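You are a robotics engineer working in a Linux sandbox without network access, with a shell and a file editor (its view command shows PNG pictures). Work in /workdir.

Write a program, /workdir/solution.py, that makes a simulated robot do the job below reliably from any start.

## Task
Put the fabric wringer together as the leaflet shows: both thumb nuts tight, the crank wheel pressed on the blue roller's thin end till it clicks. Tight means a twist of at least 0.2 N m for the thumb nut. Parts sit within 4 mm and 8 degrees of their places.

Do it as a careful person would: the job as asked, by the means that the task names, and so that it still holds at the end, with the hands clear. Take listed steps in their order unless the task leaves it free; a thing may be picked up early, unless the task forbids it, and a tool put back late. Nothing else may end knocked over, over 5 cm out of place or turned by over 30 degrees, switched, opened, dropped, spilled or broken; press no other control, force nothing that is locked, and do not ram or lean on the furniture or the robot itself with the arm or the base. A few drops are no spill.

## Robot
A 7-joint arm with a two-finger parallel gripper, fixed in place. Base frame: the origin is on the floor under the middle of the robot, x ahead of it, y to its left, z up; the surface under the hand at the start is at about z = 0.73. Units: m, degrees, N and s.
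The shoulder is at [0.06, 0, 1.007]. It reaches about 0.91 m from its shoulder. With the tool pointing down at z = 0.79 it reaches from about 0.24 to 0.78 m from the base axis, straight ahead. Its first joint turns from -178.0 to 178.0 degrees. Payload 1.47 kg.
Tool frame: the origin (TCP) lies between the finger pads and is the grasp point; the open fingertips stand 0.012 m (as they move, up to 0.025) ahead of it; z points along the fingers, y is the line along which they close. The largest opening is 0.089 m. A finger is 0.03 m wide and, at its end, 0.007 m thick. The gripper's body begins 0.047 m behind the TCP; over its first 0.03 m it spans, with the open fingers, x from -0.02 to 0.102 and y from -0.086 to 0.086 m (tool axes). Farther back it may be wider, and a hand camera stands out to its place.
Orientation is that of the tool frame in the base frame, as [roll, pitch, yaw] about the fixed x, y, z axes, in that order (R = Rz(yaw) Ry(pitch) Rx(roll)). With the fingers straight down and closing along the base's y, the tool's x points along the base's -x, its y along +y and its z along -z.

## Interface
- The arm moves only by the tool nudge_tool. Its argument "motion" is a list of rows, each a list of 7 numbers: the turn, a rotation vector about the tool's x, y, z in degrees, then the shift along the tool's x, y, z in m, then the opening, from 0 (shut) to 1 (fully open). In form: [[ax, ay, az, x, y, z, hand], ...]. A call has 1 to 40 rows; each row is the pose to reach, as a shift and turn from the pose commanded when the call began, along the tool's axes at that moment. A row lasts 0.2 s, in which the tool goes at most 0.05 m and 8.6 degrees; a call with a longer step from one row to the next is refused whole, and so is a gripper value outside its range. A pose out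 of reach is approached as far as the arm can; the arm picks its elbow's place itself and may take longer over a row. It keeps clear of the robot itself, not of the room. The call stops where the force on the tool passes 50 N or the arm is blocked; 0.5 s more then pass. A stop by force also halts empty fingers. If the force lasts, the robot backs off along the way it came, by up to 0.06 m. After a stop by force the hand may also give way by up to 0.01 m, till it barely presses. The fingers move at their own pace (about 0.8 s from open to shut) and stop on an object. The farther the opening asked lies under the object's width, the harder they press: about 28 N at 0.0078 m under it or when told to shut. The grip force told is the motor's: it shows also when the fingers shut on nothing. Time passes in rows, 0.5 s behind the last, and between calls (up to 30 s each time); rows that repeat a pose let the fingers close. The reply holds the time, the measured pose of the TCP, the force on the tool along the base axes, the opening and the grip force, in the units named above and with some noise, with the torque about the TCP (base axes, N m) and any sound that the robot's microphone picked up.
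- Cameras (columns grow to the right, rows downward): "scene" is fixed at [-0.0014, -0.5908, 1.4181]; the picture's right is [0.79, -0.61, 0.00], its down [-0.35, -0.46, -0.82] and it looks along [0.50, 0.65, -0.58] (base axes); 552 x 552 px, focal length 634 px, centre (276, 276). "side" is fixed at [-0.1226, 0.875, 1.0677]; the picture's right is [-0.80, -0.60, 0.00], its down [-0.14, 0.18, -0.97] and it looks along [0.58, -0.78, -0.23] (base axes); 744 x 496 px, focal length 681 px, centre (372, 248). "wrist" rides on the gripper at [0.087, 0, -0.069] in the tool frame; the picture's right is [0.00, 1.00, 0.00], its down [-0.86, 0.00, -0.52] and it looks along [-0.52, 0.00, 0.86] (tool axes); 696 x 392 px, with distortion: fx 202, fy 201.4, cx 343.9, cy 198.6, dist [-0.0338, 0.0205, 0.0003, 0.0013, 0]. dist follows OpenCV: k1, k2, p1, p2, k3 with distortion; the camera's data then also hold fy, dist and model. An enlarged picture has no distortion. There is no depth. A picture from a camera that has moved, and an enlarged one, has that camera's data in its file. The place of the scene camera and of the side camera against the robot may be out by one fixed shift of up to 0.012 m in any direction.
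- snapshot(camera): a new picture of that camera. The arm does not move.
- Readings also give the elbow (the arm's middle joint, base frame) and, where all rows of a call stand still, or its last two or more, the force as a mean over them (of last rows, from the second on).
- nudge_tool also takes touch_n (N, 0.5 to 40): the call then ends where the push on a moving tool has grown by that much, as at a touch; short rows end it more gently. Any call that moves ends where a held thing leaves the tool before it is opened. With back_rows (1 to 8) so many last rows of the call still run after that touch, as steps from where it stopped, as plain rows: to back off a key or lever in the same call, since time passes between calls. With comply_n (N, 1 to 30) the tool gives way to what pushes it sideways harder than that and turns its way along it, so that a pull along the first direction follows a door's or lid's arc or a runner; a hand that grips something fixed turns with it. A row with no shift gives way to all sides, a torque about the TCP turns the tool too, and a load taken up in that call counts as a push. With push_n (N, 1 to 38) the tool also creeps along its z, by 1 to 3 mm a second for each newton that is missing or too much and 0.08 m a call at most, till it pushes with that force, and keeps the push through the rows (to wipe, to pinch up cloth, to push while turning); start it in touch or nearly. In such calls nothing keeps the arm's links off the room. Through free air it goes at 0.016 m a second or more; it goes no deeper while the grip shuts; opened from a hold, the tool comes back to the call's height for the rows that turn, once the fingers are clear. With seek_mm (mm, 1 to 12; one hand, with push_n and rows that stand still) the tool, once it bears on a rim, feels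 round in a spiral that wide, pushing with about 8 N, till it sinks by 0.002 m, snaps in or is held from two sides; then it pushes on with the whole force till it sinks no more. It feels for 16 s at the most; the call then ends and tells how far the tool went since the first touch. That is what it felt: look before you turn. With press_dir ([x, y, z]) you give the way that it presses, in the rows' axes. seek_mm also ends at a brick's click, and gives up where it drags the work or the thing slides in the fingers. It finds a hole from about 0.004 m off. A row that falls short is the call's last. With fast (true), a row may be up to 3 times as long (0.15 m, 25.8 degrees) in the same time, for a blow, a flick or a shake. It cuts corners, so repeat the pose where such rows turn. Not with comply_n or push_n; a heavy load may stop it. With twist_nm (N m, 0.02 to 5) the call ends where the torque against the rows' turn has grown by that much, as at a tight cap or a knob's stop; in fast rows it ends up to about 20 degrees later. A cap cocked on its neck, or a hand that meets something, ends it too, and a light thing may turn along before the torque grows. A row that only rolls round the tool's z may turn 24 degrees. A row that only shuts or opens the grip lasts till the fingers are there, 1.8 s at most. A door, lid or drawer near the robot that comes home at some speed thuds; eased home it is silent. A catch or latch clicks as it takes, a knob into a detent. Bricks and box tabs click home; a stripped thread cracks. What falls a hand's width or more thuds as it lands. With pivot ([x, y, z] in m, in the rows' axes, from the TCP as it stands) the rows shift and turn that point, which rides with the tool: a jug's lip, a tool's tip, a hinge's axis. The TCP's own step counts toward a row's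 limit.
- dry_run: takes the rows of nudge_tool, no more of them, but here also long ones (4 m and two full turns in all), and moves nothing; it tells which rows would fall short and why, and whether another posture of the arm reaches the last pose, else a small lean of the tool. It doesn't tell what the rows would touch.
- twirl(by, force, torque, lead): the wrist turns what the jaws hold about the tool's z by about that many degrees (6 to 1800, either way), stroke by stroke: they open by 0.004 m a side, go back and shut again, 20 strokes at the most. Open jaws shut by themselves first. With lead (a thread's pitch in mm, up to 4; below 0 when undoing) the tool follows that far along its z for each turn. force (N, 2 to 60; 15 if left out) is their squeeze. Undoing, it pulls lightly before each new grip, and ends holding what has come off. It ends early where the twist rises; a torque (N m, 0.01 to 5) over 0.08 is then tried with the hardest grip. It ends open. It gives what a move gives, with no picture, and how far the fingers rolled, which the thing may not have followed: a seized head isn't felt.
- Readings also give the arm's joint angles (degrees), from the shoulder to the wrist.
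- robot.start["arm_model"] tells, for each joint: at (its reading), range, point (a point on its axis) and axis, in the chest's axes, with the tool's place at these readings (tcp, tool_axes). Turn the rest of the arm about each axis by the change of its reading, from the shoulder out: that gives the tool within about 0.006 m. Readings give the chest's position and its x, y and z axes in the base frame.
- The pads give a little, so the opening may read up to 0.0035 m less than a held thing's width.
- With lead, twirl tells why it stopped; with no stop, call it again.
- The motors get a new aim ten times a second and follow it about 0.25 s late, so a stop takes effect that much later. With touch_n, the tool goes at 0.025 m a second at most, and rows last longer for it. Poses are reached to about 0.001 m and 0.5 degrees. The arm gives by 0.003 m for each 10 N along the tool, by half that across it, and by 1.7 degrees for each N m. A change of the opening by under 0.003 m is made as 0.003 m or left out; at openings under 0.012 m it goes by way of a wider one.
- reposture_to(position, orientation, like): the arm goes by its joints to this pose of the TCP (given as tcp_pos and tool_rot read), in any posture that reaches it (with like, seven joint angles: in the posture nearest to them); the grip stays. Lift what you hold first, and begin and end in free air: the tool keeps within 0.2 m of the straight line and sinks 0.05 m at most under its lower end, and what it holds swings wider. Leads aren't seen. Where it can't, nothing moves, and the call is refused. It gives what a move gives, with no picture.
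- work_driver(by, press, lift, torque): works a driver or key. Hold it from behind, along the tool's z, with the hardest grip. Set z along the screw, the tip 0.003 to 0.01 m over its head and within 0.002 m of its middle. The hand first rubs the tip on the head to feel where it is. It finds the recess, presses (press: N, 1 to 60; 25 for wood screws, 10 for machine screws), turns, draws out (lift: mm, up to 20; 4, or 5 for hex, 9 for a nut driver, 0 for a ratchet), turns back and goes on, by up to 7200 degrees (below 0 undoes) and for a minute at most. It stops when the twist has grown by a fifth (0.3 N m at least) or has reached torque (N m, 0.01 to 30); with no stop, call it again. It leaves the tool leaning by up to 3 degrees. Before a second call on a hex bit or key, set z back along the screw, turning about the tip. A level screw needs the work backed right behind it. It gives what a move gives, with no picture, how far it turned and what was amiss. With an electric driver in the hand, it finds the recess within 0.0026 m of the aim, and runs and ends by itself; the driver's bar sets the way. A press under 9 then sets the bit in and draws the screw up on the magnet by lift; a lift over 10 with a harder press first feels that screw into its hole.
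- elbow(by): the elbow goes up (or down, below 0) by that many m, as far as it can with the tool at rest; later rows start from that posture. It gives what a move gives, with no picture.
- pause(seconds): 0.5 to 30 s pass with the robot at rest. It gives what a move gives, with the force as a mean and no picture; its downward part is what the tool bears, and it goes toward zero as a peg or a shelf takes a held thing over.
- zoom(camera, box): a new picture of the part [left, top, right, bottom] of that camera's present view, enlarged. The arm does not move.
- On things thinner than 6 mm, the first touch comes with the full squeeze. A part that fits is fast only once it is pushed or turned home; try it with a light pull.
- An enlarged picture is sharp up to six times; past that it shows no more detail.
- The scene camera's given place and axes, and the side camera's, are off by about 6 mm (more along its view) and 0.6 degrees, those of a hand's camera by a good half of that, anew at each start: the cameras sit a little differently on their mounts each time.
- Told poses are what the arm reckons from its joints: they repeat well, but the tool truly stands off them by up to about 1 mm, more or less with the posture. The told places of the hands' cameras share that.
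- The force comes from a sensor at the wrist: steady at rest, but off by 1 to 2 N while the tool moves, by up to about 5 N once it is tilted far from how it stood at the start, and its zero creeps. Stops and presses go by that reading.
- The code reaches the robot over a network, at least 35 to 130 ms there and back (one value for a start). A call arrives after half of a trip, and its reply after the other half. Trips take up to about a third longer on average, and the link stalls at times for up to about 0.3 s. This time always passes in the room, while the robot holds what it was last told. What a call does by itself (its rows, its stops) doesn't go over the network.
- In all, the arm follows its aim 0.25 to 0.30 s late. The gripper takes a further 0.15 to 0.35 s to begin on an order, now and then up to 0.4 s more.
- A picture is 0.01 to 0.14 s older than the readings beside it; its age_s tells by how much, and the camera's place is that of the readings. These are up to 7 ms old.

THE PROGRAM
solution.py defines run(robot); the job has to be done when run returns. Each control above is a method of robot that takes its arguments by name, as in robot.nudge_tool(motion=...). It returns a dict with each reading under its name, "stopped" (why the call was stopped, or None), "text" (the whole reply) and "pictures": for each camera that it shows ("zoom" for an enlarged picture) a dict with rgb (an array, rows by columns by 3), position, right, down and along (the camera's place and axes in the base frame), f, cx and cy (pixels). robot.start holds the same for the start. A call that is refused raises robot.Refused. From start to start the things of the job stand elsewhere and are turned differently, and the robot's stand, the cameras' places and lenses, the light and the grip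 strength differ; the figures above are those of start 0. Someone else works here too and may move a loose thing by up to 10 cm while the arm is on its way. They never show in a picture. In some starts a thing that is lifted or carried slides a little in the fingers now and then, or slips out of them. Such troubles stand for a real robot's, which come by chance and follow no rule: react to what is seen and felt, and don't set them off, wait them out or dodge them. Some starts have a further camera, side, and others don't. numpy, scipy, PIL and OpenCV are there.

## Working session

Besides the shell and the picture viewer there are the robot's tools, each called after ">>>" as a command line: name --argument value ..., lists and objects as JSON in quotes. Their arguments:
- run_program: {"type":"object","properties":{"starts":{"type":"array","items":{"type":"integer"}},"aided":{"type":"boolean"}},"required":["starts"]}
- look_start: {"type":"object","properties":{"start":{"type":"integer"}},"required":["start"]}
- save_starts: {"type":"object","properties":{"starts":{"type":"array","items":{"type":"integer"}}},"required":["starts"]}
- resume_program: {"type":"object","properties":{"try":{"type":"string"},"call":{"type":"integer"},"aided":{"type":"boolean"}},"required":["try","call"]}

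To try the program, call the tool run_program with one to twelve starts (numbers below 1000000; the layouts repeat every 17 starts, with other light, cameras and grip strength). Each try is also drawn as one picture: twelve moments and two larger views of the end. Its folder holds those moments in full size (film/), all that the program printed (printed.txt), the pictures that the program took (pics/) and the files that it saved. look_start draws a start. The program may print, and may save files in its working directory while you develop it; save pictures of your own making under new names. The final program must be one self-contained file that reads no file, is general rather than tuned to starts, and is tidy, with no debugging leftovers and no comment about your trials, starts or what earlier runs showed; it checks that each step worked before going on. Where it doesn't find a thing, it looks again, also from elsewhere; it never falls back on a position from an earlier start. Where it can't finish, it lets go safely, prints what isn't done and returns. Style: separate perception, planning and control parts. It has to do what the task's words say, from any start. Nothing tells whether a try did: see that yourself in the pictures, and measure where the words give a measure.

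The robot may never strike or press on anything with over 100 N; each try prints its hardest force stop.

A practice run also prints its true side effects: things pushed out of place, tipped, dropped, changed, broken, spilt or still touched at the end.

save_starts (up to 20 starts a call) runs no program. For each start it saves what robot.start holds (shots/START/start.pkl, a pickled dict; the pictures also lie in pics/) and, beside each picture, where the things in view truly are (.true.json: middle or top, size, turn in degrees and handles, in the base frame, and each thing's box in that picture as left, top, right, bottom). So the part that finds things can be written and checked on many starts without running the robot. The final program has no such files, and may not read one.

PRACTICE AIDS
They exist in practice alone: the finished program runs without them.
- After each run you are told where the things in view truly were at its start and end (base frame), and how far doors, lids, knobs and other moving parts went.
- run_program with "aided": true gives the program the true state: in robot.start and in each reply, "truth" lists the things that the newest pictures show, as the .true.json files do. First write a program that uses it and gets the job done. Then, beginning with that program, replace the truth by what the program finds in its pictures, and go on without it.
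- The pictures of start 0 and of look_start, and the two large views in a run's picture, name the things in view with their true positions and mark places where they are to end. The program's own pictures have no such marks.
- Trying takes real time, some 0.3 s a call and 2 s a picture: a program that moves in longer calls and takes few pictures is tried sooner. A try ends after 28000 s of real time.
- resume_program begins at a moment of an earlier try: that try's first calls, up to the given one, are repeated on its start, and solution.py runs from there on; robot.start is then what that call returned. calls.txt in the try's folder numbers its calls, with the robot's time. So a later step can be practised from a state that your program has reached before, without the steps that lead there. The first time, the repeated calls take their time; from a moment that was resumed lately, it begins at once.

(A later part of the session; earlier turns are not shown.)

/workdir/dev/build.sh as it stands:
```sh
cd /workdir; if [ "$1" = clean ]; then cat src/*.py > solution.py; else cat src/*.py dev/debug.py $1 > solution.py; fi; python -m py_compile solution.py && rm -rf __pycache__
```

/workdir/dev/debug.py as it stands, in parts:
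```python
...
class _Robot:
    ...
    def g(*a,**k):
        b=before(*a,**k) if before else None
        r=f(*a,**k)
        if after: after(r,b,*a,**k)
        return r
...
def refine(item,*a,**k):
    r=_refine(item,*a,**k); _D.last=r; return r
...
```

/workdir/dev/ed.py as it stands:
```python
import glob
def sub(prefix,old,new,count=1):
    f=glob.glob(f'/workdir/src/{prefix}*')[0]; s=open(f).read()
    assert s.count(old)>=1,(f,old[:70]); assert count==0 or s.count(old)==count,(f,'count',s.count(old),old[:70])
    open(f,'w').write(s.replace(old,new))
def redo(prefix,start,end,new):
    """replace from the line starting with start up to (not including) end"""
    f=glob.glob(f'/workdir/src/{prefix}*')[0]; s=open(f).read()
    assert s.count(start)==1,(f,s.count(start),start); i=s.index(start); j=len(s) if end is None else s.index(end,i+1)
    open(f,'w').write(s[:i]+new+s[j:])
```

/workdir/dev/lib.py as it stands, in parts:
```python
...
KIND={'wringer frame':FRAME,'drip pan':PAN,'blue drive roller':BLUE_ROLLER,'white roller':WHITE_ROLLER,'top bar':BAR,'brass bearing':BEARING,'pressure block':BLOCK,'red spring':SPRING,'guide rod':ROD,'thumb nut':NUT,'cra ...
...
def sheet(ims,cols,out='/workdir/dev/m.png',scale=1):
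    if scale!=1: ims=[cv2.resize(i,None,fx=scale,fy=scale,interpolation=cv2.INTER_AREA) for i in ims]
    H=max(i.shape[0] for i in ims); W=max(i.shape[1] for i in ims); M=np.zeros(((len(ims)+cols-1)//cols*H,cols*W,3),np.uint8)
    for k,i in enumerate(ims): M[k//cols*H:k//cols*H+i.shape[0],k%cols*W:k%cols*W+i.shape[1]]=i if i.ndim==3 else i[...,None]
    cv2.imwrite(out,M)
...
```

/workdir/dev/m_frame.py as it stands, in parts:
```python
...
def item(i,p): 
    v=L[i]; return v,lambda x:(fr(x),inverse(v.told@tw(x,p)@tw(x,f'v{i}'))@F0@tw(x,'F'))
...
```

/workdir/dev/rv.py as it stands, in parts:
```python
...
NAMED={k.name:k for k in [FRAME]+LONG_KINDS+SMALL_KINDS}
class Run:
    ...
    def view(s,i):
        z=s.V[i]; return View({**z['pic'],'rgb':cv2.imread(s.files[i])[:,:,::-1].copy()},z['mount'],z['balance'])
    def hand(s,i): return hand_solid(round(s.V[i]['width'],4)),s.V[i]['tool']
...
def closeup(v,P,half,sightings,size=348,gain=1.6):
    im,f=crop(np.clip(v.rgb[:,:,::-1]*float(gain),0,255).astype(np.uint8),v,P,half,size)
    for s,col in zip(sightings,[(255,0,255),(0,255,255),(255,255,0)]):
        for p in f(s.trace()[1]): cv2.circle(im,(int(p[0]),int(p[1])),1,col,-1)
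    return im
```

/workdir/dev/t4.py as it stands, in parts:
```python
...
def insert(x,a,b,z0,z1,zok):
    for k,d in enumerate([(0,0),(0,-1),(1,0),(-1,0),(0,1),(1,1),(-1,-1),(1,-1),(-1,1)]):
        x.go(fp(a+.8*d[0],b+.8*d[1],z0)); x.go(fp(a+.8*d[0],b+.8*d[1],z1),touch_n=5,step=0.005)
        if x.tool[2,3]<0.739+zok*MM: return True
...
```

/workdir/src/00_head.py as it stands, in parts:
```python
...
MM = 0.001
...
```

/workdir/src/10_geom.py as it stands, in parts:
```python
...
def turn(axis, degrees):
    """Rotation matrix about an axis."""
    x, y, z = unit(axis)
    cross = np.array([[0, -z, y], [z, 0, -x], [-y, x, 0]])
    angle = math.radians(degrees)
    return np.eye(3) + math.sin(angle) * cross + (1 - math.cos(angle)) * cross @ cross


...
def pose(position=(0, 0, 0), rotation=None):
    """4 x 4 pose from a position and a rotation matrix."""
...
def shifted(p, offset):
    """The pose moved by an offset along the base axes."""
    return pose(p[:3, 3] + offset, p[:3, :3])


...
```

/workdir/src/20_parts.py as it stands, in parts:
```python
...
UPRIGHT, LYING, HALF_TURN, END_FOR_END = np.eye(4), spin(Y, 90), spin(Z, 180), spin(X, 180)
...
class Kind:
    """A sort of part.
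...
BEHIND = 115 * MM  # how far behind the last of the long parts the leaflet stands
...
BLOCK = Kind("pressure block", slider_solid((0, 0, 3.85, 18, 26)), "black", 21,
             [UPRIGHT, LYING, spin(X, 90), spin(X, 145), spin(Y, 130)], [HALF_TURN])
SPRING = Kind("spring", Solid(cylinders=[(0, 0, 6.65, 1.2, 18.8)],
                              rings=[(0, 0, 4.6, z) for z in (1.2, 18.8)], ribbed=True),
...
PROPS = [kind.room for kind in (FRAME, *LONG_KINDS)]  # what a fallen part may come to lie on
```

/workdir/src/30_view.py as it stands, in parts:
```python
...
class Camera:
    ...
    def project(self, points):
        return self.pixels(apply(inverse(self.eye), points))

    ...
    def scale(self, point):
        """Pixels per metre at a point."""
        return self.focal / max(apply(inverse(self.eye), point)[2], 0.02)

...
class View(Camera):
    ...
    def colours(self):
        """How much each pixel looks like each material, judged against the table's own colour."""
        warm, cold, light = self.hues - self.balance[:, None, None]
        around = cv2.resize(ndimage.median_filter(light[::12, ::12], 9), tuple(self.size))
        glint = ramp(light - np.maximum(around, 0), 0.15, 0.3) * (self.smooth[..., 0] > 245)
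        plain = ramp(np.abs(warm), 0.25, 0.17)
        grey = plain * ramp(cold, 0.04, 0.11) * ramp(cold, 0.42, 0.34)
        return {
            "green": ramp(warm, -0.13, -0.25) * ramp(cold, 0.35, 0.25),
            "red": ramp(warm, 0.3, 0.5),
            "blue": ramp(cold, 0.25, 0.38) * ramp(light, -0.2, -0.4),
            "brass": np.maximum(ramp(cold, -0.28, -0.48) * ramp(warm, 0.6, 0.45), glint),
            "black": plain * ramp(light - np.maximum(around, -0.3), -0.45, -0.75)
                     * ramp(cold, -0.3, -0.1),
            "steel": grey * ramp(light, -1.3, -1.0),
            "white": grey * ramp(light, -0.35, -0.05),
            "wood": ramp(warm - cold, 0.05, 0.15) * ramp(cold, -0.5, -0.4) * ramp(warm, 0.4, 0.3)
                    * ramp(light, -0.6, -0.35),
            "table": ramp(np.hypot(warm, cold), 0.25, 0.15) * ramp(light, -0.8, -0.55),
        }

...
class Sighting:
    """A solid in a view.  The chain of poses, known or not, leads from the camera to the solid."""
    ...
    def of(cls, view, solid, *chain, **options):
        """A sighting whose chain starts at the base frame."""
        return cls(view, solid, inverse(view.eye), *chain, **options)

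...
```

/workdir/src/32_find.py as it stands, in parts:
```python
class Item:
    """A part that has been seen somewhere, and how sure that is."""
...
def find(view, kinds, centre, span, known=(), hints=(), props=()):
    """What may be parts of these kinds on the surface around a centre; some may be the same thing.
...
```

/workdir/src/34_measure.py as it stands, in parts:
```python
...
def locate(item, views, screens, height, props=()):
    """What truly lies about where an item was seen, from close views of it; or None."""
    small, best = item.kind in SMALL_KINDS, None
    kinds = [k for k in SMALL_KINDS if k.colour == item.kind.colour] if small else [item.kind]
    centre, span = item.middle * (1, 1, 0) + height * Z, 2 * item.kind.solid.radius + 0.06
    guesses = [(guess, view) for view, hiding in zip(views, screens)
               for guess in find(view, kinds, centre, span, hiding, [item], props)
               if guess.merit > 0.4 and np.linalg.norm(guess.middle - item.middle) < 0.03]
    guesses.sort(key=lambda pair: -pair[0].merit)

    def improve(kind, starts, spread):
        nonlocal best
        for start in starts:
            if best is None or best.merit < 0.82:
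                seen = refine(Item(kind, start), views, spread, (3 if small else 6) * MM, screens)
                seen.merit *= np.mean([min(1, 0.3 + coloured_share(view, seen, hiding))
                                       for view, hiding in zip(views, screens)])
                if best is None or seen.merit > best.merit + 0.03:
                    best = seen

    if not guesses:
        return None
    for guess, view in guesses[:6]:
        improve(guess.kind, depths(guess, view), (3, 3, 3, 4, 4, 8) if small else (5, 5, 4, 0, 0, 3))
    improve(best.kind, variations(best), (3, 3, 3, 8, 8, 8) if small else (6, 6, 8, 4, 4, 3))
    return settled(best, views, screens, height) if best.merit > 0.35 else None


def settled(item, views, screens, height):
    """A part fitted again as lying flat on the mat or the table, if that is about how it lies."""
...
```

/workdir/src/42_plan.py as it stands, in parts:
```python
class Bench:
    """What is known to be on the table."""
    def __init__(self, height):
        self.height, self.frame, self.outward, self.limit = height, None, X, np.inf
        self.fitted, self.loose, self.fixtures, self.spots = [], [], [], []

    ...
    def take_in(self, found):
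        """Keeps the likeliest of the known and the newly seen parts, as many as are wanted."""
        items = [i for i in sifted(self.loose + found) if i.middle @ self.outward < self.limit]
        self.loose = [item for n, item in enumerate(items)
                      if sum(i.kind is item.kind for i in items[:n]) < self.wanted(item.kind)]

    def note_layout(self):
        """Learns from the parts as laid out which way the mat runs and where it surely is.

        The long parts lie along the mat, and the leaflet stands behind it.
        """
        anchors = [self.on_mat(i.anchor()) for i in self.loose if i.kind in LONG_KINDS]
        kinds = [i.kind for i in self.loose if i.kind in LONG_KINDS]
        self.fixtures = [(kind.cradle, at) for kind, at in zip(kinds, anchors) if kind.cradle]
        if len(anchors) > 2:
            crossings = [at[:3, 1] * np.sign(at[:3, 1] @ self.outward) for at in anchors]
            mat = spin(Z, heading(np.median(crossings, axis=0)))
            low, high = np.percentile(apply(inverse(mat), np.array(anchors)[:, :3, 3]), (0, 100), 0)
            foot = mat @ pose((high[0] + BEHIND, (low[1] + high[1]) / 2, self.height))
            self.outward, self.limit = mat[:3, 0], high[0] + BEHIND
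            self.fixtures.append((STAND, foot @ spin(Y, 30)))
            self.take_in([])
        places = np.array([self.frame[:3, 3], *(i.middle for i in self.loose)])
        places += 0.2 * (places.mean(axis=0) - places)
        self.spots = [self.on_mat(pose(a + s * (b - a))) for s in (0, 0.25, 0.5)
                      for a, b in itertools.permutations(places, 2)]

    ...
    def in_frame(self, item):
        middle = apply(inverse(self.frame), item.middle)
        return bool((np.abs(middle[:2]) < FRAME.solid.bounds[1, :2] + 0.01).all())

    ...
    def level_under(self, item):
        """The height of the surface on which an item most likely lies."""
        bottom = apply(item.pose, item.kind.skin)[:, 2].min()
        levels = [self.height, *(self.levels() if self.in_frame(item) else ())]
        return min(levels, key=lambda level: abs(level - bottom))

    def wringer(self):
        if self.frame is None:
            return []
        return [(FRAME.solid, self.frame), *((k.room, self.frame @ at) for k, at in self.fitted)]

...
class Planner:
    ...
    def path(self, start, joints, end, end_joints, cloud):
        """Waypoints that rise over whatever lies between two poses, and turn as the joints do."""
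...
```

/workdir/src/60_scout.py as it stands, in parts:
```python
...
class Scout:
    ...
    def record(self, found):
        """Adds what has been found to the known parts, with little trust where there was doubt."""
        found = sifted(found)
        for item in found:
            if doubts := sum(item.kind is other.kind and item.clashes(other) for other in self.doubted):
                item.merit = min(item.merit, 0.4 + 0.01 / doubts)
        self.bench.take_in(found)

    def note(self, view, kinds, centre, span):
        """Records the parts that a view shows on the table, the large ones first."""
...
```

View /workdir/dev/m.png

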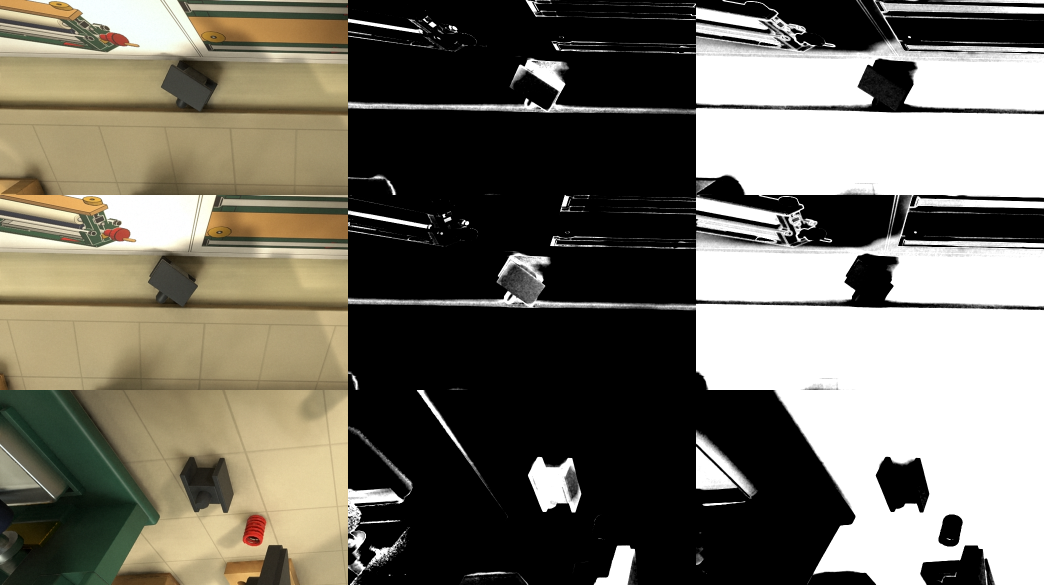

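```bash
cd /workdir; cat > dev/reg.py <<'X'
exec(open('/workdir/dev/rv.py').read())
import re
out=[]
for d in sorted(glob.glob(f'/workdir/runs/{sys.argv[1]}')):
    R=Run(d.split('/')[-1])
    for i,z in enumerate(R.V):
        if z['by']=='confirm' and i and R.V[i-1]['by']=='confirm' and (i+1==len(R.V) or R.V[i+1]['by']!='confirm' or R.V[i+1]['n']-z['n']>4) and z['n']-R.V[i-1]['n']<5:
            vs=[R.view(i-1),R.view(i)]; v=vs[1]
            its=[Item(NAMED[n],p,m) for n,p,m in z['loose']]
            it=min(its,key=lambda t:np.linalg.norm(v.project(t.middle)-v.size/2)*v.scale(t.middle)**-1)
            if it.kind not in [NAMED[k] for k in sys.argv[2].split(',')]: continue
            B=Bench(z['height']); B.frame=z['frame']; B.fitted=[(NAMED[n],p) for n,p in z['fitted']]
            sc=[[R.hand(j),*B.wringer(),*(o.body for o in its if o is not it)] for j in (i-1,i)]
            s=locate(it,vs,sc,B.level_under(it),PROPS if B.in_frame(it) else ())
            c=[t for t in z['truth'] if KIND.get(t['name']) is it.kind]; P=(s or it).middle
            e=min([np.linalg.norm(t['centre']-P) for t in c]+[9])*1e3
            print(d[-2:],i,it.kind.name[:5],s and round(float(s.merit),2),round(e,1),flush=True)
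X
export OMP_NUM_THREADS=1; python dev/reg.py '038*' 'pressure block,thumb nut' > /tmp/r_old.txt &
sleep 4; python - <<'X'
import sys; sys.path.insert(0,'/workdir/dev')
from ed import *
sub('30','''        around = cv2.resize(ndimage.median_filter(light[::12, ::12], 9), tuple(self.size))
''','''        step = max(12, round(self.focal / 27))
        around = cv2.resize(ndimage.median_filter(light[::step, ::step], 9), tuple(self.size))
''')
redo('60','        for item in found:\n            if doubts','        self.bench.take_in(found)','''        for item in found:
            doubts = sum(item.kind is other.kind and np.hypot(*(item.middle - other.middle)[:2]) < 0.02
                         for other in self.doubted)
            if doubts:
                item.merit = min(item.merit, 0.4 + 0.01 / doubts)
''')
sub('42','self.height, self.frame, self.outward, self.limit = height, None, X, np.inf','self.height, self.frame, self.outward = height, None, X\n        self.near, self.far = -np.inf, np.inf')
sub('42','if i.middle @ self.outward < self.limit]','if self.near < i.middle @ self.outward < self.far]')
sub('42','self.outward, self.limit = mat[:3, 0], high[0] + BEHIND','self.outward, self.near, self.far = mat[:3, 0], low[0] - 0.2, high[0] + BEHIND')
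X
python dev/reg.py '038*' 'pressure block,thumb nut' > /tmp/r_new.txt; wait; paste /tmp/r_old.txt <(cut -d' ' -f4- /tmp/r_new.txt) | awk '{printf "%s | ", $0; if(NR%3==0) print ""}'
```

```text
51 130 press 0.91 0.7	0.94 0.7 | 51 137 press 0.9 0.3	0.94 0.3 | 51 142 press 0.9 0.7	0.95 0.7 | 
51 148 press 0.95 0.5	0.95 0.5 | 51 157 press 0.92 0.5	0.92 0.5 | 51 161 press 0.87 1.2	0.88 1.2 | 
51 255 thumb 0.91 1.0	0.91 1.0 | 51 258 thumb 0.9 1.4	0.9 1.4 | 51 276 thumb 0.97 0.9	0.97 0.9 | 
56 120 press 0.97 1.4	0.97 1.4 | 56 127 press 0.95 1.0	0.95 1.0 | 56 133 press None 9.2	0.75 7.8 | 
56 147 press None 271.3	None 271.3 | 56 161 press None 442.6	None 442.6 | 56 175 press None 345.8	None 345.8 | 
56 189 press None 443.4	None 443.4 | 56 203 press None 93.1	None 93.1 | 56 217 press None 9.5	0.75 8.0 | 
56 231 press None 310.0	None 310.0 | 57 122 press 0.88 1.5	0.93 1.5 | 57 129 press 0.96 1.1	0.96 1.1 | 
57 137 press 0.92 3.5	0.92 3.5 | 57 141 press 0.96 1.1	0.96 1.1 | 57 178 thumb 0.92 1.6	0.92 1.6 | 
57 181 thumb 0.84 1.6	0.84 1.6 | 57 199 thumb 0.97 0.6	0.97 0.6 | 62 122 press 0.9 1.1	0.92 1.1 | 
62 131 press 0.93 1.0	0.93 1.0 | 62 137 press 0.94 1.6	0.94 1.6 | 62 141 press 0.96 0.5	0.96 0.5 | 
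62 149 press 0.88 0.9	0.88 0.9 | 62 154 press 0.91 0.9	0.91 0.9 | 62 211 thumb 0.96 1.4	0.96 1.4 | 
62 214 thumb 0.95 1.4	0.95 1.4 | 62 232 thumb 0.95 1.6	0.95 1.6 | 
```

```bash
cd /workdir; cat > /tmp/v.py <<'X'
exec(open('/workdir/dev/rv.py').read())
R=Run('038_start56'); ims=[]
it=[Item(BLOCK,p,m) for n,p,m in R.V[132]['loose'] if 'block' in n][0]
vs=[R.view(132),R.view(133)]; sc=[[R.hand(132)],[R.hand(133)]]
s=locate(it,vs,sc,R.V[132]['height']); print(s.merit,s.middle*1e3,s.pose[:3,:3])
best=max((refine(Item(BLOCK,pose(np.array([.639,.024,.741])-turn(Z,a)@turn(Y,90)@BLOCK.solid.middle,turn(Z,a)@turn(Y,90))),vs,(3,3,3,4,4,8),3*MM,sc) for a in range(0,360,15)),key=lambda i:i.merit); print(best.merit,best.middle*1e3,best.pose[:3,:3])
for q in (s,best):
  for v in vs: ims.append(closeup(v,s.middle,.035,[Sighting.of(v,*q.body)],300,1.3))
sheet(ims,4)
for v in vs: print([(round(g.merit,2),(g.middle*1e3).round(),g.pose[:3,2].round(1)) for g in find(v,[BLOCK],it.middle*(1,1,0)+.739*Z,0.11,[],[it])])
X
OMP_NUM_THREADS=1 python /tmp/v.py
```

```text
0.7505450473133842 [645.    19.02 740.56] [[-0.    0.56  0.83]
 [-0.    0.83 -0.56]
 [-1.   -0.   -0.  ]]
0.8238226636783754 [638.42  23.49 741.05] [[-0.03 -0.55 -0.84]
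 [-0.01 -0.84  0.55]
 [-1.    0.02  0.02]]
[(0.44, array([652.,  17., 749.]), array([ 1., -0.,  0.])), (0.41, array([653.,  13., 754.]), array([1. , 0.1, 0. ])), (0.4, array([644.,  12., 752.]), array([-0.3, -0.5, -0.8])), (0.44, array([642.,  16., 751.]), array([-0.5, -0.6, -0.7])), (0.3, array([636.,  23., 751.]), array([-0.8,  0.5, -0. ]))]
[(0.56, array([647.,  19., 751.]), array([ 0.8, -0.6, -0.1])), (0.38, array([649.,  20., 754.]), array([ 0.8, -0.7, -0. ])), (0.43, array([650.,  21., 752.]), array([ 0.2,  0.6, -0.8])), (0.49, array([645.,  23., 751.]), array([ 0.1,  0.8, -0.6])), (0.47, array([637.,  24., 748.]), array([-0.8,  0.6, -0. ]))]
```

View /workdir/dev/m.png

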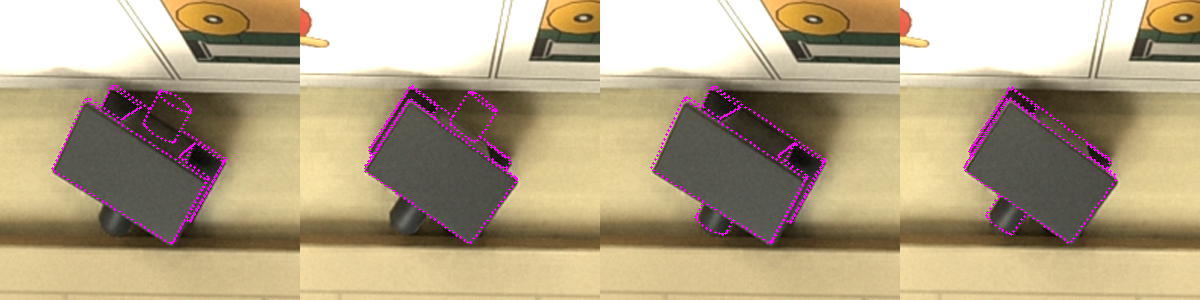

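```bash
cd /workdir; python - <<'X'
import sys; sys.path.insert(0,'/workdir/dev')
from ed import *
sub('34','def improve(kind, starts, spread):','def improve(kind, starts, spread, enough=0.82):')
sub('34','if best is None or best.merit < 0.82:','if best is None or best.merit < enough:')
sub('34','''    return settled(best,''','''    if best.kind is BLOCK:
        improve(BLOCK, [best.pose @ PEG_OVER], (3, 3, 3, 4, 4, 8), enough=1)
    return settled(best,''')
sub('20','SPRING = Kind("spring"','PEG_OVER = shifted(END_FOR_END, 18 * MM * Z)  # a block in the same place, its peg the other way\nSPRING = Kind("spring"')
X
export OMP_NUM_THREADS=1; python dev/reg.py '038*' 'pressure block' | awk '{printf "%s | ", $0; if(NR%5==0) print ""}'; bash dev/build.sh
```

```text
51 130 press 0.94 0.7 | 51 137 press 0.94 0.3 | 51 142 press 0.95 0.7 | 51 148 press 0.95 0.5 | 51 157 press 0.92 0.5 | 
51 161 press 0.88 1.2 | 56 120 press 0.97 1.4 | 56 127 press 0.95 1.0 | 56 133 press 0.83 1.0 | 56 147 press None 271.3 | 
56 161 press None 442.6 | 56 175 press None 345.8 | 56 189 press None 443.4 | 56 203 press None 93.1 | 56 217 press 0.86 0.7 | 
56 231 press None 310.0 | 57 122 press 0.93 1.5 | 57 129 press 0.96 1.1 | 57 137 press 0.92 3.5 | 57 141 press 0.96 1.1 | 
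62 122 press 0.92 1.1 | 62 131 press 0.93 1.0 | 62 137 press 0.94 1.6 | 62 141 press 0.96 0.5 | 62 149 press 0.88 0.9 | 
62 154 press 0.91 0.9 | 
```

>>> run_program --starts '[70,75,80,82,84,71,76]' --aided true

```text
start 70: the program ran to its end; ended at 1311 s after 617 calls; force stops 0; side effects: none; picture: runs/039_start70/film.png
truly, at the start (base frame, m): wringer frame middle [0.61, 0.076, 0.819], turned -179.0 degrees; drip pan middle [0.587, -0.34, 0.747], turned -91.0 degrees; blue drive roller middle [0.645, 0.284, 0.764], turned 179.0 degrees; white roller middle [0.717, 0.293, 0.764], turned 179.0 degrees; top bar middle [0.545, 0.296, 0.745], turned -91.0 degrees; brass bearing middle [0.45, 0.059, 0.748], turned 42.0 degrees; pressure block middle [0.451, 0.14, 0.752], turned -154.0 degrees; red spring middle [0.576, -0.177, 0.749], turned 109.0 degrees; guide rod middle [0.673, -0.311, 0.757], turned -1.0 degrees; brass bearing middle [0.56, -0.038, 0.748], turned -5.0 degrees; pressure block middle [0.642, -0.103, 0.752], turned 96.0 degrees; red spring middle [0.405, -0.127, 0.74], turned 167.0 degrees; guide rod middle [0.721, -0.312, 0.757], turned -1.0 degrees; thumb nut middle [0.54, -0.09, 0.746], turned 111.0 degrees; thumb nut middle [0.429, 0.002, 0.746], turned -61.0 degrees; crank wheel middle [0.487, -0.379, 0.767], turned -91.0 degrees
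truly, at the end (base frame, m): wringer frame middle [0.61, 0.076, 0.819], turned -180.0 degrees; drip pan middle [0.609, 0.075, 0.76], turned 0.0 degrees; blue drive roller middle [0.6, 0.075, 0.791], turned 90.0 degrees; white roller middle [0.609, 0.075, 0.827], turned 90.0 degrees; top bar middle [0.611, 0.075, 0.879], turned -180.0 degrees; brass bearing middle [0.714, 0.077, 0.775], turned 0.0 degrees; pressure block middle [0.714, 0.077, 0.847], turned -180.0 degrees; red spring middle [0.714, 0.077, 0.862], turned -135.0 degrees; guide rod middle [0.611, 0.03, 0.809], turned 90.0 degrees; brass bearing middle [0.504, 0.075, 0.775], turned -180.0 degrees; pressure block middle [0.504, 0.075, 0.847], turned -180.0 degrees; red spring middle [0.504, 0.076, 0.862], turned -77.0 degrees; guide rod middle [0.61, 0.122, 0.809], turned -90.0 degrees; thumb nut middle [0.714, 0.094, 0.892], turned 91.0 degrees; thumb nut middle [0.505, 0.057, 0.892], turned -121.0 degrees; crank wheel middle [0.46, 0.074, 0.791], turned -90.0 degrees
bearing: it has slid in the fingers
spring: the fingers didn't close on the part
spring: it isn't where it was seen
crank wheel: the part left the fingers
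The wringer is assembled.
real 1804 cpu 158

start 75: the program ran to its end; ended at 1316 s after 604 calls; force stops 0; side effects: none; picture: runs/039_start75/film.png
truly, at the start (base frame, m): wringer frame middle [0.403, -0.302, 0.819], turned -136.0 degrees; drip pan middle [0.124, -0.489, 0.747], turned -136.0 degrees; blue drive roller middle [0.608, -0.09, 0.764], turned 134.0 degrees; white roller middle [0.665, -0.135, 0.764], turned 134.0 degrees; top bar middle [0.545, -0.011, 0.745], turned -136.0 degrees; brass bearing middle [0.172, -0.23, 0.748], turned 180.0 degrees; pressure block middle [0.317, -0.249, 0.752], turned -104.0 degrees; red spring middle [0.351, -0.012, 0.737], turned -136.0 degrees; guide rod middle [0.205, -0.529, 0.757], turned -46.0 degrees; brass bearing middle [0.275, -0.295, 0.748], turned 144.0 degrees; pressure block middle [0.227, -0.181, 0.752], turned 41.0 degrees; red spring middle [0.385, -0.172, 0.749], turned 128.0 degrees; guide rod middle [0.238, -0.564, 0.757], turned -46.0 degrees; thumb nut middle [0.23, -0.356, 0.746], turned 83.0 degrees; thumb nut middle [0.26, -0.134, 0.746], turned -102.0 degrees; crank wheel middle [0.026, -0.445, 0.767], turned -136.0 degrees
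truly, at the end (base frame, m): wringer frame middle [0.403, -0.302, 0.819], turned -136.0 degrees; drip pan middle [0.403, -0.303, 0.76], turned 44.0 degrees; blue drive roller middle [0.396, -0.309, 0.791], turned 134.0 degrees; white roller middle [0.403, -0.303, 0.827], turned 134.0 degrees; top bar middle [0.403, -0.302, 0.879], turned -136.0 degrees; brass bearing middle [0.478, -0.23, 0.775], turned -136.0 degrees; pressure block middle [0.478, -0.23, 0.847], turned 44.0 degrees; red spring middle [0.478, -0.229, 0.862], turned -90.0 degrees; guide rod middle [0.371, -0.269, 0.809], turned -46.0 degrees; brass bearing middle [0.328, -0.376, 0.775], turned -136.0 degrees; pressure block middle [0.327, -0.376, 0.847], turned 44.0 degrees; red spring middle [0.327, -0.376, 0.862], turned 70.0 degrees; guide rod middle [0.435, -0.335, 0.809], turned 134.0 degrees; thumb nut middle [0.466, -0.217, 0.892], turned -149.0 degrees; thumb nut middle [0.34, -0.388, 0.892], turned -136.0 degrees; crank wheel middle [0.296, -0.407, 0.791], turned -46.0 degrees
pressure block: it has slid in the fingers
thumb nut: the part left the fingers
guide rod: it doesn't lie in the fingers as it should
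The wringer is assembled.
real 1808 cpu 234

start 80: the program ran to its end; ended at 1178 s after 518 calls; force stops 0; side effects: none; picture: runs/039_start80/film.png
truly, at the start (base frame, m): wringer frame middle [0.494, 0.342, 0.819], turned 41.0 degrees; drip pan middle [0.628, 0.119, 0.747], turned -45.0 degrees; blue drive roller middle [0.221, 0.596, 0.764], turned -135.0 degrees; white roller middle [0.265, 0.654, 0.764], turned -135.0 degrees; top bar middle [0.144, 0.532, 0.745], turned -45.0 degrees; brass bearing middle [0.269, 0.371, 0.748], turned -42.0 degrees; pressure block middle [0.363, 0.419, 0.752], turned -179.0 degrees; red spring middle [0.377, 0.185, 0.749], turned -125.0 degrees; guide rod middle [0.667, 0.2, 0.757], turned 45.0 degrees; brass bearing middle [0.332, 0.344, 0.748], turned 23.0 degrees; pressure block middle [0.294, 0.404, 0.752], turned 28.0 degrees; red spring middle [0.521, 0.231, 0.749], turned 146.0 degrees; guide rod middle [0.701, 0.234, 0.757], turned 45.0 degrees; thumb nut middle [0.237, 0.308, 0.746], turned 175.0 degrees; thumb nut middle [0.521, 0.091, 0.746], turned -45.0 degrees; crank wheel middle [0.585, 0.02, 0.767], turned -45.0 degrees
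truly, at the end (base frame, m): wringer frame middle [0.462, 0.317, 0.819], turned 41.0 degrees; drip pan middle [0.461, 0.317, 0.76], turned 41.0 degrees; blue drive roller middle [0.469, 0.323, 0.791], turned -49.0 degrees; white roller middle [0.459, 0.316, 0.827], turned 131.0 degrees; top bar middle [0.462, 0.318, 0.879], turned -139.0 degrees; brass bearing middle [0.541, 0.386, 0.775], turned -139.0 degrees; pressure block middle [0.541, 0.386, 0.847], turned 41.0 degrees; red spring middle [0.383, 0.248, 0.863], turned 172.0 degrees; guide rod middle [0.433, 0.352, 0.809], turned -49.0 degrees; brass bearing middle [0.382, 0.248, 0.775], turned 41.0 degrees; pressure block middle [0.382, 0.248, 0.848], turned -139.0 degrees; guide rod middle [0.492, 0.283, 0.809], turned 131.0 degrees; thumb nut middle [0.394, 0.235, 0.892], turned 136.0 degrees; thumb nut middle [0.53, 0.399, 0.892], turned -49.0 degrees; crank wheel middle [0.573, 0.415, 0.791], turned 131.0 degrees; beige work board middle [0.405, 0.363, 0.734], turned -45.0 degrees
The wringer is assembled.
real 1671 cpu 145

start 82: the program ran to its end; ended at 1250 s after 604 calls; force stops 0; side effects: none; picture: runs/039_start82/film.png
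truly, at the start (base frame, m): wringer frame middle [0.474, 0.442, 0.819], turned -44.0 degrees; drip pan middle [0.668, 0.168, 0.747], turned -44.0 degrees; blue drive roller middle [0.256, 0.641, 0.764], turned -134.0 degrees; white roller middle [0.299, 0.699, 0.764], turned -134.0 degrees; top bar middle [0.179, 0.576, 0.745], turned -44.0 degrees; brass bearing middle [0.239, 0.435, 0.748], turned -81.0 degrees; pressure block middle [0.35, 0.287, 0.752], turned 154.0 degrees; red spring middle [0.547, 0.302, 0.749], turned 76.0 degrees; guide rod middle [0.706, 0.25, 0.757], turned 46.0 degrees; brass bearing middle [0.459, 0.318, 0.748], turned -99.0 degrees; pressure block middle [0.316, 0.44, 0.752], turned -125.0 degrees; red spring middle [0.317, 0.324, 0.749], turned 6.0 degrees; guide rod middle [0.74, 0.284, 0.757], turned 46.0 degrees; thumb nut middle [0.364, 0.216, 0.743], turned 132.0 degrees; thumb nut middle [0.429, 0.178, 0.746], turned 55.0 degrees; crank wheel middle [0.627, 0.069, 0.767], turned -44.0 degrees
truly, at the end (base frame, m): wringer frame middle [0.474, 0.442, 0.819], turned -44.0 degrees; drip pan middle [0.473, 0.441, 0.76], turned 136.0 degrees; blue drive roller middle [0.48, 0.435, 0.791], turned -135.0 degrees; white roller middle [0.473, 0.444, 0.827], turned -134.0 degrees; top bar middle [0.475, 0.442, 0.879], turned -45.0 degrees; brass bearing middle [0.549, 0.368, 0.775], turned -44.0 degrees; pressure block middle [0.549, 0.368, 0.847], turned 136.0 degrees; red spring middle [0.4, 0.516, 0.862], turned 177.0 degrees; guide rod middle [0.505, 0.474, 0.809], turned 46.0 degrees; brass bearing middle [0.399, 0.516, 0.775], turned 136.0 degrees; pressure block middle [0.399, 0.516, 0.848], turned 136.0 degrees; red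 spring middle [0.548, 0.368, 0.862], turned 1.0 degrees; guide rod middle [0.442, 0.409, 0.809], turned 45.0 degrees; thumb nut middle [0.561, 0.381, 0.892], turned -3.0 degrees; thumb nut middle [0.387, 0.503, 0.892], turned 44.0 degrees; crank wheel middle [0.579, 0.338, 0.791], turned 45.0 degrees
bearing: the fingers didn't close on the part
bearing: it isn't where it was seen
The wringer is assembled.
real 1727 cpu 183

start 84: the program ran to its end; ended at 997 s after 622 calls; force stops 0; side effects: none; picture: runs/039_start84/film.png
truly, at the start (base frame, m): wringer frame middle [0.464, 0.313, 0.819], turned -46.0 degrees; drip pan middle [0.652, 0.035, 0.747], turned -46.0 degrees; blue drive roller middle [0.251, 0.517, 0.764], turned -136.0 degrees; white roller middle [0.295, 0.575, 0.764], turned -136.0 degrees; top bar middle [0.172, 0.455, 0.745], turned -46.0 degrees; brass bearing middle [0.219, 0.264, 0.748], turned 54.0 degrees; pressure block middle [0.421, 0.066, 0.752], turned -129.0 degrees; red spring middle [0.318, 0.312, 0.749], turned -164.0 degrees; guide rod middle [0.692, 0.116, 0.757], turned 44.0 degrees; brass bearing middle [0.379, 0.108, 0.748], turned 56.0 degrees; pressure block middle [0.26, 0.304, 0.752], turned 61.0 degrees; red spring middle [0.462, 0.168, 0.749], turned 22.0 degrees; guide rod middle [0.726, 0.15, 0.757], turned 44.0 degrees; thumb nut middle [0.558, 0.188, 0.746], turned -149.0 degrees; thumb nut middle [0.321, 0.127, 0.742], turned 90.0 degrees; crank wheel middle [0.608, -0.063, 0.767], turned -46.0 degrees
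truly, at the end (base frame, m): wringer frame middle [0.464, 0.313, 0.819], turned -46.0 degrees; drip pan middle [0.463, 0.313, 0.76], turned 134.0 degrees; blue drive roller middle [0.471, 0.306, 0.791], turned -136.0 degrees; white roller middle [0.465, 0.314, 0.827], turned 44.0 degrees; top bar middle [0.172, 0.455, 0.745], turned -46.0 degrees; brass bearing middle [0.39, 0.388, 0.775], turned 134.0 degrees; pressure block middle [0.537, 0.238, 0.847], turned -46.0 degrees; red spring middle [0.537, 0.238, 0.862], turned 156.0 degrees; guide rod middle [0.692, 0.116, 0.757], turned 44.0 degrees; brass bearing middle [0.537, 0.237, 0.775], turned 134.0 degrees; pressure block middle [0.39, 0.388, 0.847], turned 134.0 degrees; red spring middle [0.42, 0.353, 0.855], turned 90.0 degrees; guide rod middle [0.726, 0.15, 0.757], turned 44.0 degrees; thumb nut middle [0.558, 0.188, 0.746], turned -149.0 degrees; thumb nut middle [0.321, 0.127, 0.742], turned 89.0 degrees; crank wheel middle [0.608, -0.063, 0.767], turned -46.0 degrees
drip pan: the part left the fingers
spring: the part left the fingers
spring: it isn't in its place
spring: the hand can't get at it
spring: the hand can't get at it
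spring: it isn't where it was seen
spring: the hand can't get at it
spring: it isn't where it was seen
spring: the hand can't get at it
Not fitted: spring, top bar, thumb nut, thumb nut, guide rod, guide rod, crank wheel
real 984 cpu 154

start 71: the program ran to its end; ended at 1169 s after 521 calls; force stops 0; side effects: none; picture: runs/039_start71/film.png
truly, at the start (base frame, m): wringer frame middle [0.437, 0.465, 0.819], turned -45.0 degrees; drip pan middle [0.628, 0.189, 0.747], turned -45.0 degrees; blue drive roller middle [0.221, 0.667, 0.764], turned -135.0 degrees; white roller middle [0.265, 0.725, 0.764], turned -135.0 degrees; top bar middle [0.144, 0.603, 0.745], turned -45.0 degrees; brass bearing middle [0.322, 0.276, 0.748], turned 129.0 degrees; pressure block middle [0.39, 0.204, 0.752], turned 25.0 degrees; red spring middle [0.243, 0.424, 0.749], turned -4.0 degrees; guide rod middle [0.667, 0.271, 0.757], turned 45.0 degrees; brass bearing middle [0.277, 0.338, 0.748], turned 147.0 degrees; pressure block middle [0.32, 0.364, 0.752], turned -51.0 degrees; red spring middle [0.442, 0.315, 0.749], turned -128.0 degrees; guide rod middle [0.701, 0.305, 0.757], turned 45.0 degrees; thumb nut middle [0.535, 0.325, 0.746], turned -50.0 degrees; thumb nut middle [0.521, 0.162, 0.746], turned -45.0 degrees; crank wheel middle [0.585, 0.091, 0.767], turned -45.0 degrees
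truly, at the end (base frame, m): wringer frame middle [0.437, 0.465, 0.819], turned -45.0 degrees; drip pan middle [0.436, 0.465, 0.76], turned 135.0 degrees; blue drive roller middle [0.443, 0.459, 0.791], turned -135.0 degrees; white roller middle [0.437, 0.466, 0.827], turned -135.0 degrees; top bar middle [0.437, 0.466, 0.879], turned -45.0 degrees; brass bearing middle [0.362, 0.54, 0.775], turned 135.0 degrees; pressure block middle [0.363, 0.54, 0.847], turned -45.0 degrees; red spring middle [0.51, 0.39, 0.862], turned -28.0 degrees; guide rod middle [0.469, 0.497, 0.809], turned 45.0 degrees; brass bearing middle [0.51, 0.391, 0.775], turned 135.0 degrees; pressure block middle [0.51, 0.391, 0.847], turned -45.0 degrees; red spring middle [0.362, 0.539, 0.862], turned -90.0 degrees; guide rod middle [0.405, 0.433, 0.809], turned 45.0 degrees; thumb nut middle [0.35, 0.527, 0.892], turned 34.0 degrees; thumb nut middle [0.523, 0.403, 0.892], turned -52.0 degrees; crank wheel middle [0.54, 0.36, 0.791], turned -135.0 degrees
The wringer is assembled.
real 1660 cpu 153

start 76: the program ran to its end; ended at 1158 s after 531 calls; force stops 0; side effects: none; picture: runs/039_start76/film.png
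truly, at the start (base frame, m): wringer frame middle [0.421, 0.482, 0.819], turned -41.0 degrees; drip pan middle [0.628, 0.189, 0.747], turned -45.0 degrees; blue drive roller middle [0.221, 0.667, 0.764], turned -135.0 degrees; white roller middle [0.265, 0.725, 0.764], turned -135.0 degrees; top bar middle [0.144, 0.603, 0.745], turned -45.0 degrees; brass bearing middle [0.327, 0.286, 0.748], turned -39.0 degrees; pressure block middle [0.224, 0.387, 0.752], turned -175.0 degrees; red spring middle [0.445, 0.274, 0.749], turned -83.0 degrees; guide rod middle [0.667, 0.271, 0.757], turned 45.0 degrees; brass bearing middle [0.279, 0.425, 0.748], turned -78.0 degrees; pressure block middle [0.288, 0.325, 0.752], turned 17.0 degrees; red spring middle [0.327, 0.407, 0.749], turned -102.0 degrees; guide rod middle [0.701, 0.305, 0.757], turned 45.0 degrees; thumb nut middle [0.371, 0.257, 0.746], turned -5.0 degrees; thumb nut middle [0.492, 0.303, 0.746], turned -126.0 degrees; crank wheel middle [0.585, 0.091, 0.767], turned -45.0 degrees
truly, at the end (base frame, m): wringer frame middle [0.422, 0.482, 0.819], turned -41.0 degrees; drip pan middle [0.421, 0.482, 0.76], turned 139.0 degrees; blue drive roller middle [0.428, 0.476, 0.791], turned -130.0 degrees; white roller middle [0.421, 0.483, 0.827], turned -130.0 degrees; top bar middle [0.421, 0.483, 0.879], turned -40.0 degrees; brass bearing middle [0.341, 0.551, 0.775], turned -41.0 degrees; pressure block middle [0.501, 0.414, 0.847], turned 139.0 degrees; red spring middle [0.342, 0.55, 0.862], turned -79.0 degrees; guide rod middle [0.451, 0.517, 0.809], turned 49.0 degrees; brass bearing middle [0.501, 0.414, 0.775], turned -42.0 degrees; pressure block middle [0.341, 0.55, 0.847], turned -41.0 degrees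; red spring middle [0.501, 0.413, 0.862], turned -55.0 degrees; guide rod middle [0.393, 0.447, 0.809], turned 49.0 degrees; thumb nut middle [0.513, 0.427, 0.892], turned -18.0 degrees; thumb nut middle [0.33, 0.537, 0.892], turned -142.0 degrees; crank wheel middle [0.534, 0.385, 0.791], turned 50.0 degrees
bearing: the part left the fingers
spring: it has slid in the fingers
The wringer is assembled.
real 1571 cpu 159
```

```bash
cd /workdir; grep -B8 -A60 "SETBACK the part left" runs/039_start84/log.txt | awk '/pick spring/{f=1} f' | grep -v "STEP" | tail -n +1 | cut -c1-190 | head -40
```

```text
313 504s  pick spring cost 0.3 tilt 0 0 drop 5 open 30 [ 26.   3.  -3. 133.   0.  44.  12.]
317 510s   feel False from [0.4 0.5 0.6] at [ 102.2 -102.9   40.5] off [-0.1  0.5  0.5] F [-0.   0.2 -0.1] T [-2. -3.  1.] w 0.0295
319 511s   load pic68 0.89 [-0.6  0.1  0. ][-0. -0. -0.] true[ 1.1 -0.2  0.5] tilt0 hold 0.88
322 516s   ! nudge_tool stopped in row 14: the held thing left the tool; the commanded pose is now the measured one
322 516s SETBACK the part left the fingers ['fit', 'put_in', 'line_up', 'aim_at', 'travel', 'move', 'move', 'follow', '_halt']
325 518s   frame pic69 0.86 0.27 [0.2 0.1 0.6][ 0.  0. -0.]
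328 522s   frame pic70 0.78 0.24 [-0.1  0.2 -1. ][ 0.  0. -0.]
331 528s   frame pic71 0.63 0.33 [-0.3 -0.4  0.3][ 0.  0. -0.]
331 528s  fitted spring 0.0 None pic69:0.00/0.00 pic70:0.00/0.00 pic71:0.00/0.00 true[ 30.1 -36.1  -7.6] tilt19
362 578s survey bar95 wheel92 nut89 rod73 rod73 nut59
362 578s SETBACK it isn't in its place ['fit', 'check']
393 624s survey bar95 wheel92 nut91 rod73 rod73 nut61
399 633s in wringer spring66[ 48.3 -44.6  24.1]true[ 71.6 -10.4  98.6] tilt3
399 633s  inspect spring
405 638s   locate ('spring', 0.63)
405 638s  confirm spring pic95 [ 4.9  0.5 -0.8][ 4.3 -0.3  0. ] up -0.0 z 19.0 true[ 70.9  -9.9 103.4] tilt3
405 638s SETBACK the hand can't get at it ['fit', 'put_in', 'fetch']
436 700s survey bar95 wheel93 nut89 rod73 rod73 nut57
442 708s in wringer spring62[48.4 47.1 24.3]true[  6.1 -74.5  98.4] tilt3
442 708s  inspect spring
448 714s   locate ('spring', 0.62)
448 714s  confirm spring pic109 [ 4.9  1.2 -0.4][ 6.3 -0.2 -0. ] up -0.0 z 19.2 true[  5.9 -74.  103.3] tilt3
448 714s SETBACK the hand can't get at it ['fit', 'put_in', 'fetch']
479 776s survey bar95 nut92 wheel88 rod73 rod73 nut61
485 785s in wringer spring52[-88.8 -43.9  24.6]true[50.1  6.2 91.1] tilt19
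485 785s  inspect spring
491 790s   locate None
491 790s SETBACK it isn't where it was seen ['fit', 'put_in', 'fetch', 'inspect', 'confirm']
522 837s survey bar95 nut91 wheel90 rod73 rod73 nut56
528 846s in wringer spring41[48.4 47.2 24.2]true[  6.  -74.6  98.5] tilt3
528 846s  inspect spring
534 851s   locate ('spring', 0.62)
534 851s  confirm spring pic137 [ 9.   1.6 -0.3][ 6.3 -0.3  0. ] up -0.0 z 15.1 true[  6.1 -74.  107.4] tilt3
534 851s SETBACK the hand can't get at it ['fit', 'put_in', 'fetch']
565 906s survey bar95 wheel91 nut90 rod73 rod73 nut57
571 915s in wringer spring41[-89.8 -45.5  20.6]true[52.   6.6 95.1] tilt19
571 915s  inspect spring
577 923s   locate None
577 923s SETBACK it isn't where it was seen ['fit', 'put_in', 'fetch', 'inspect', 'confirm']
608 972s survey bar95 nut92 wheel91 rod73 rod73 nut58
```

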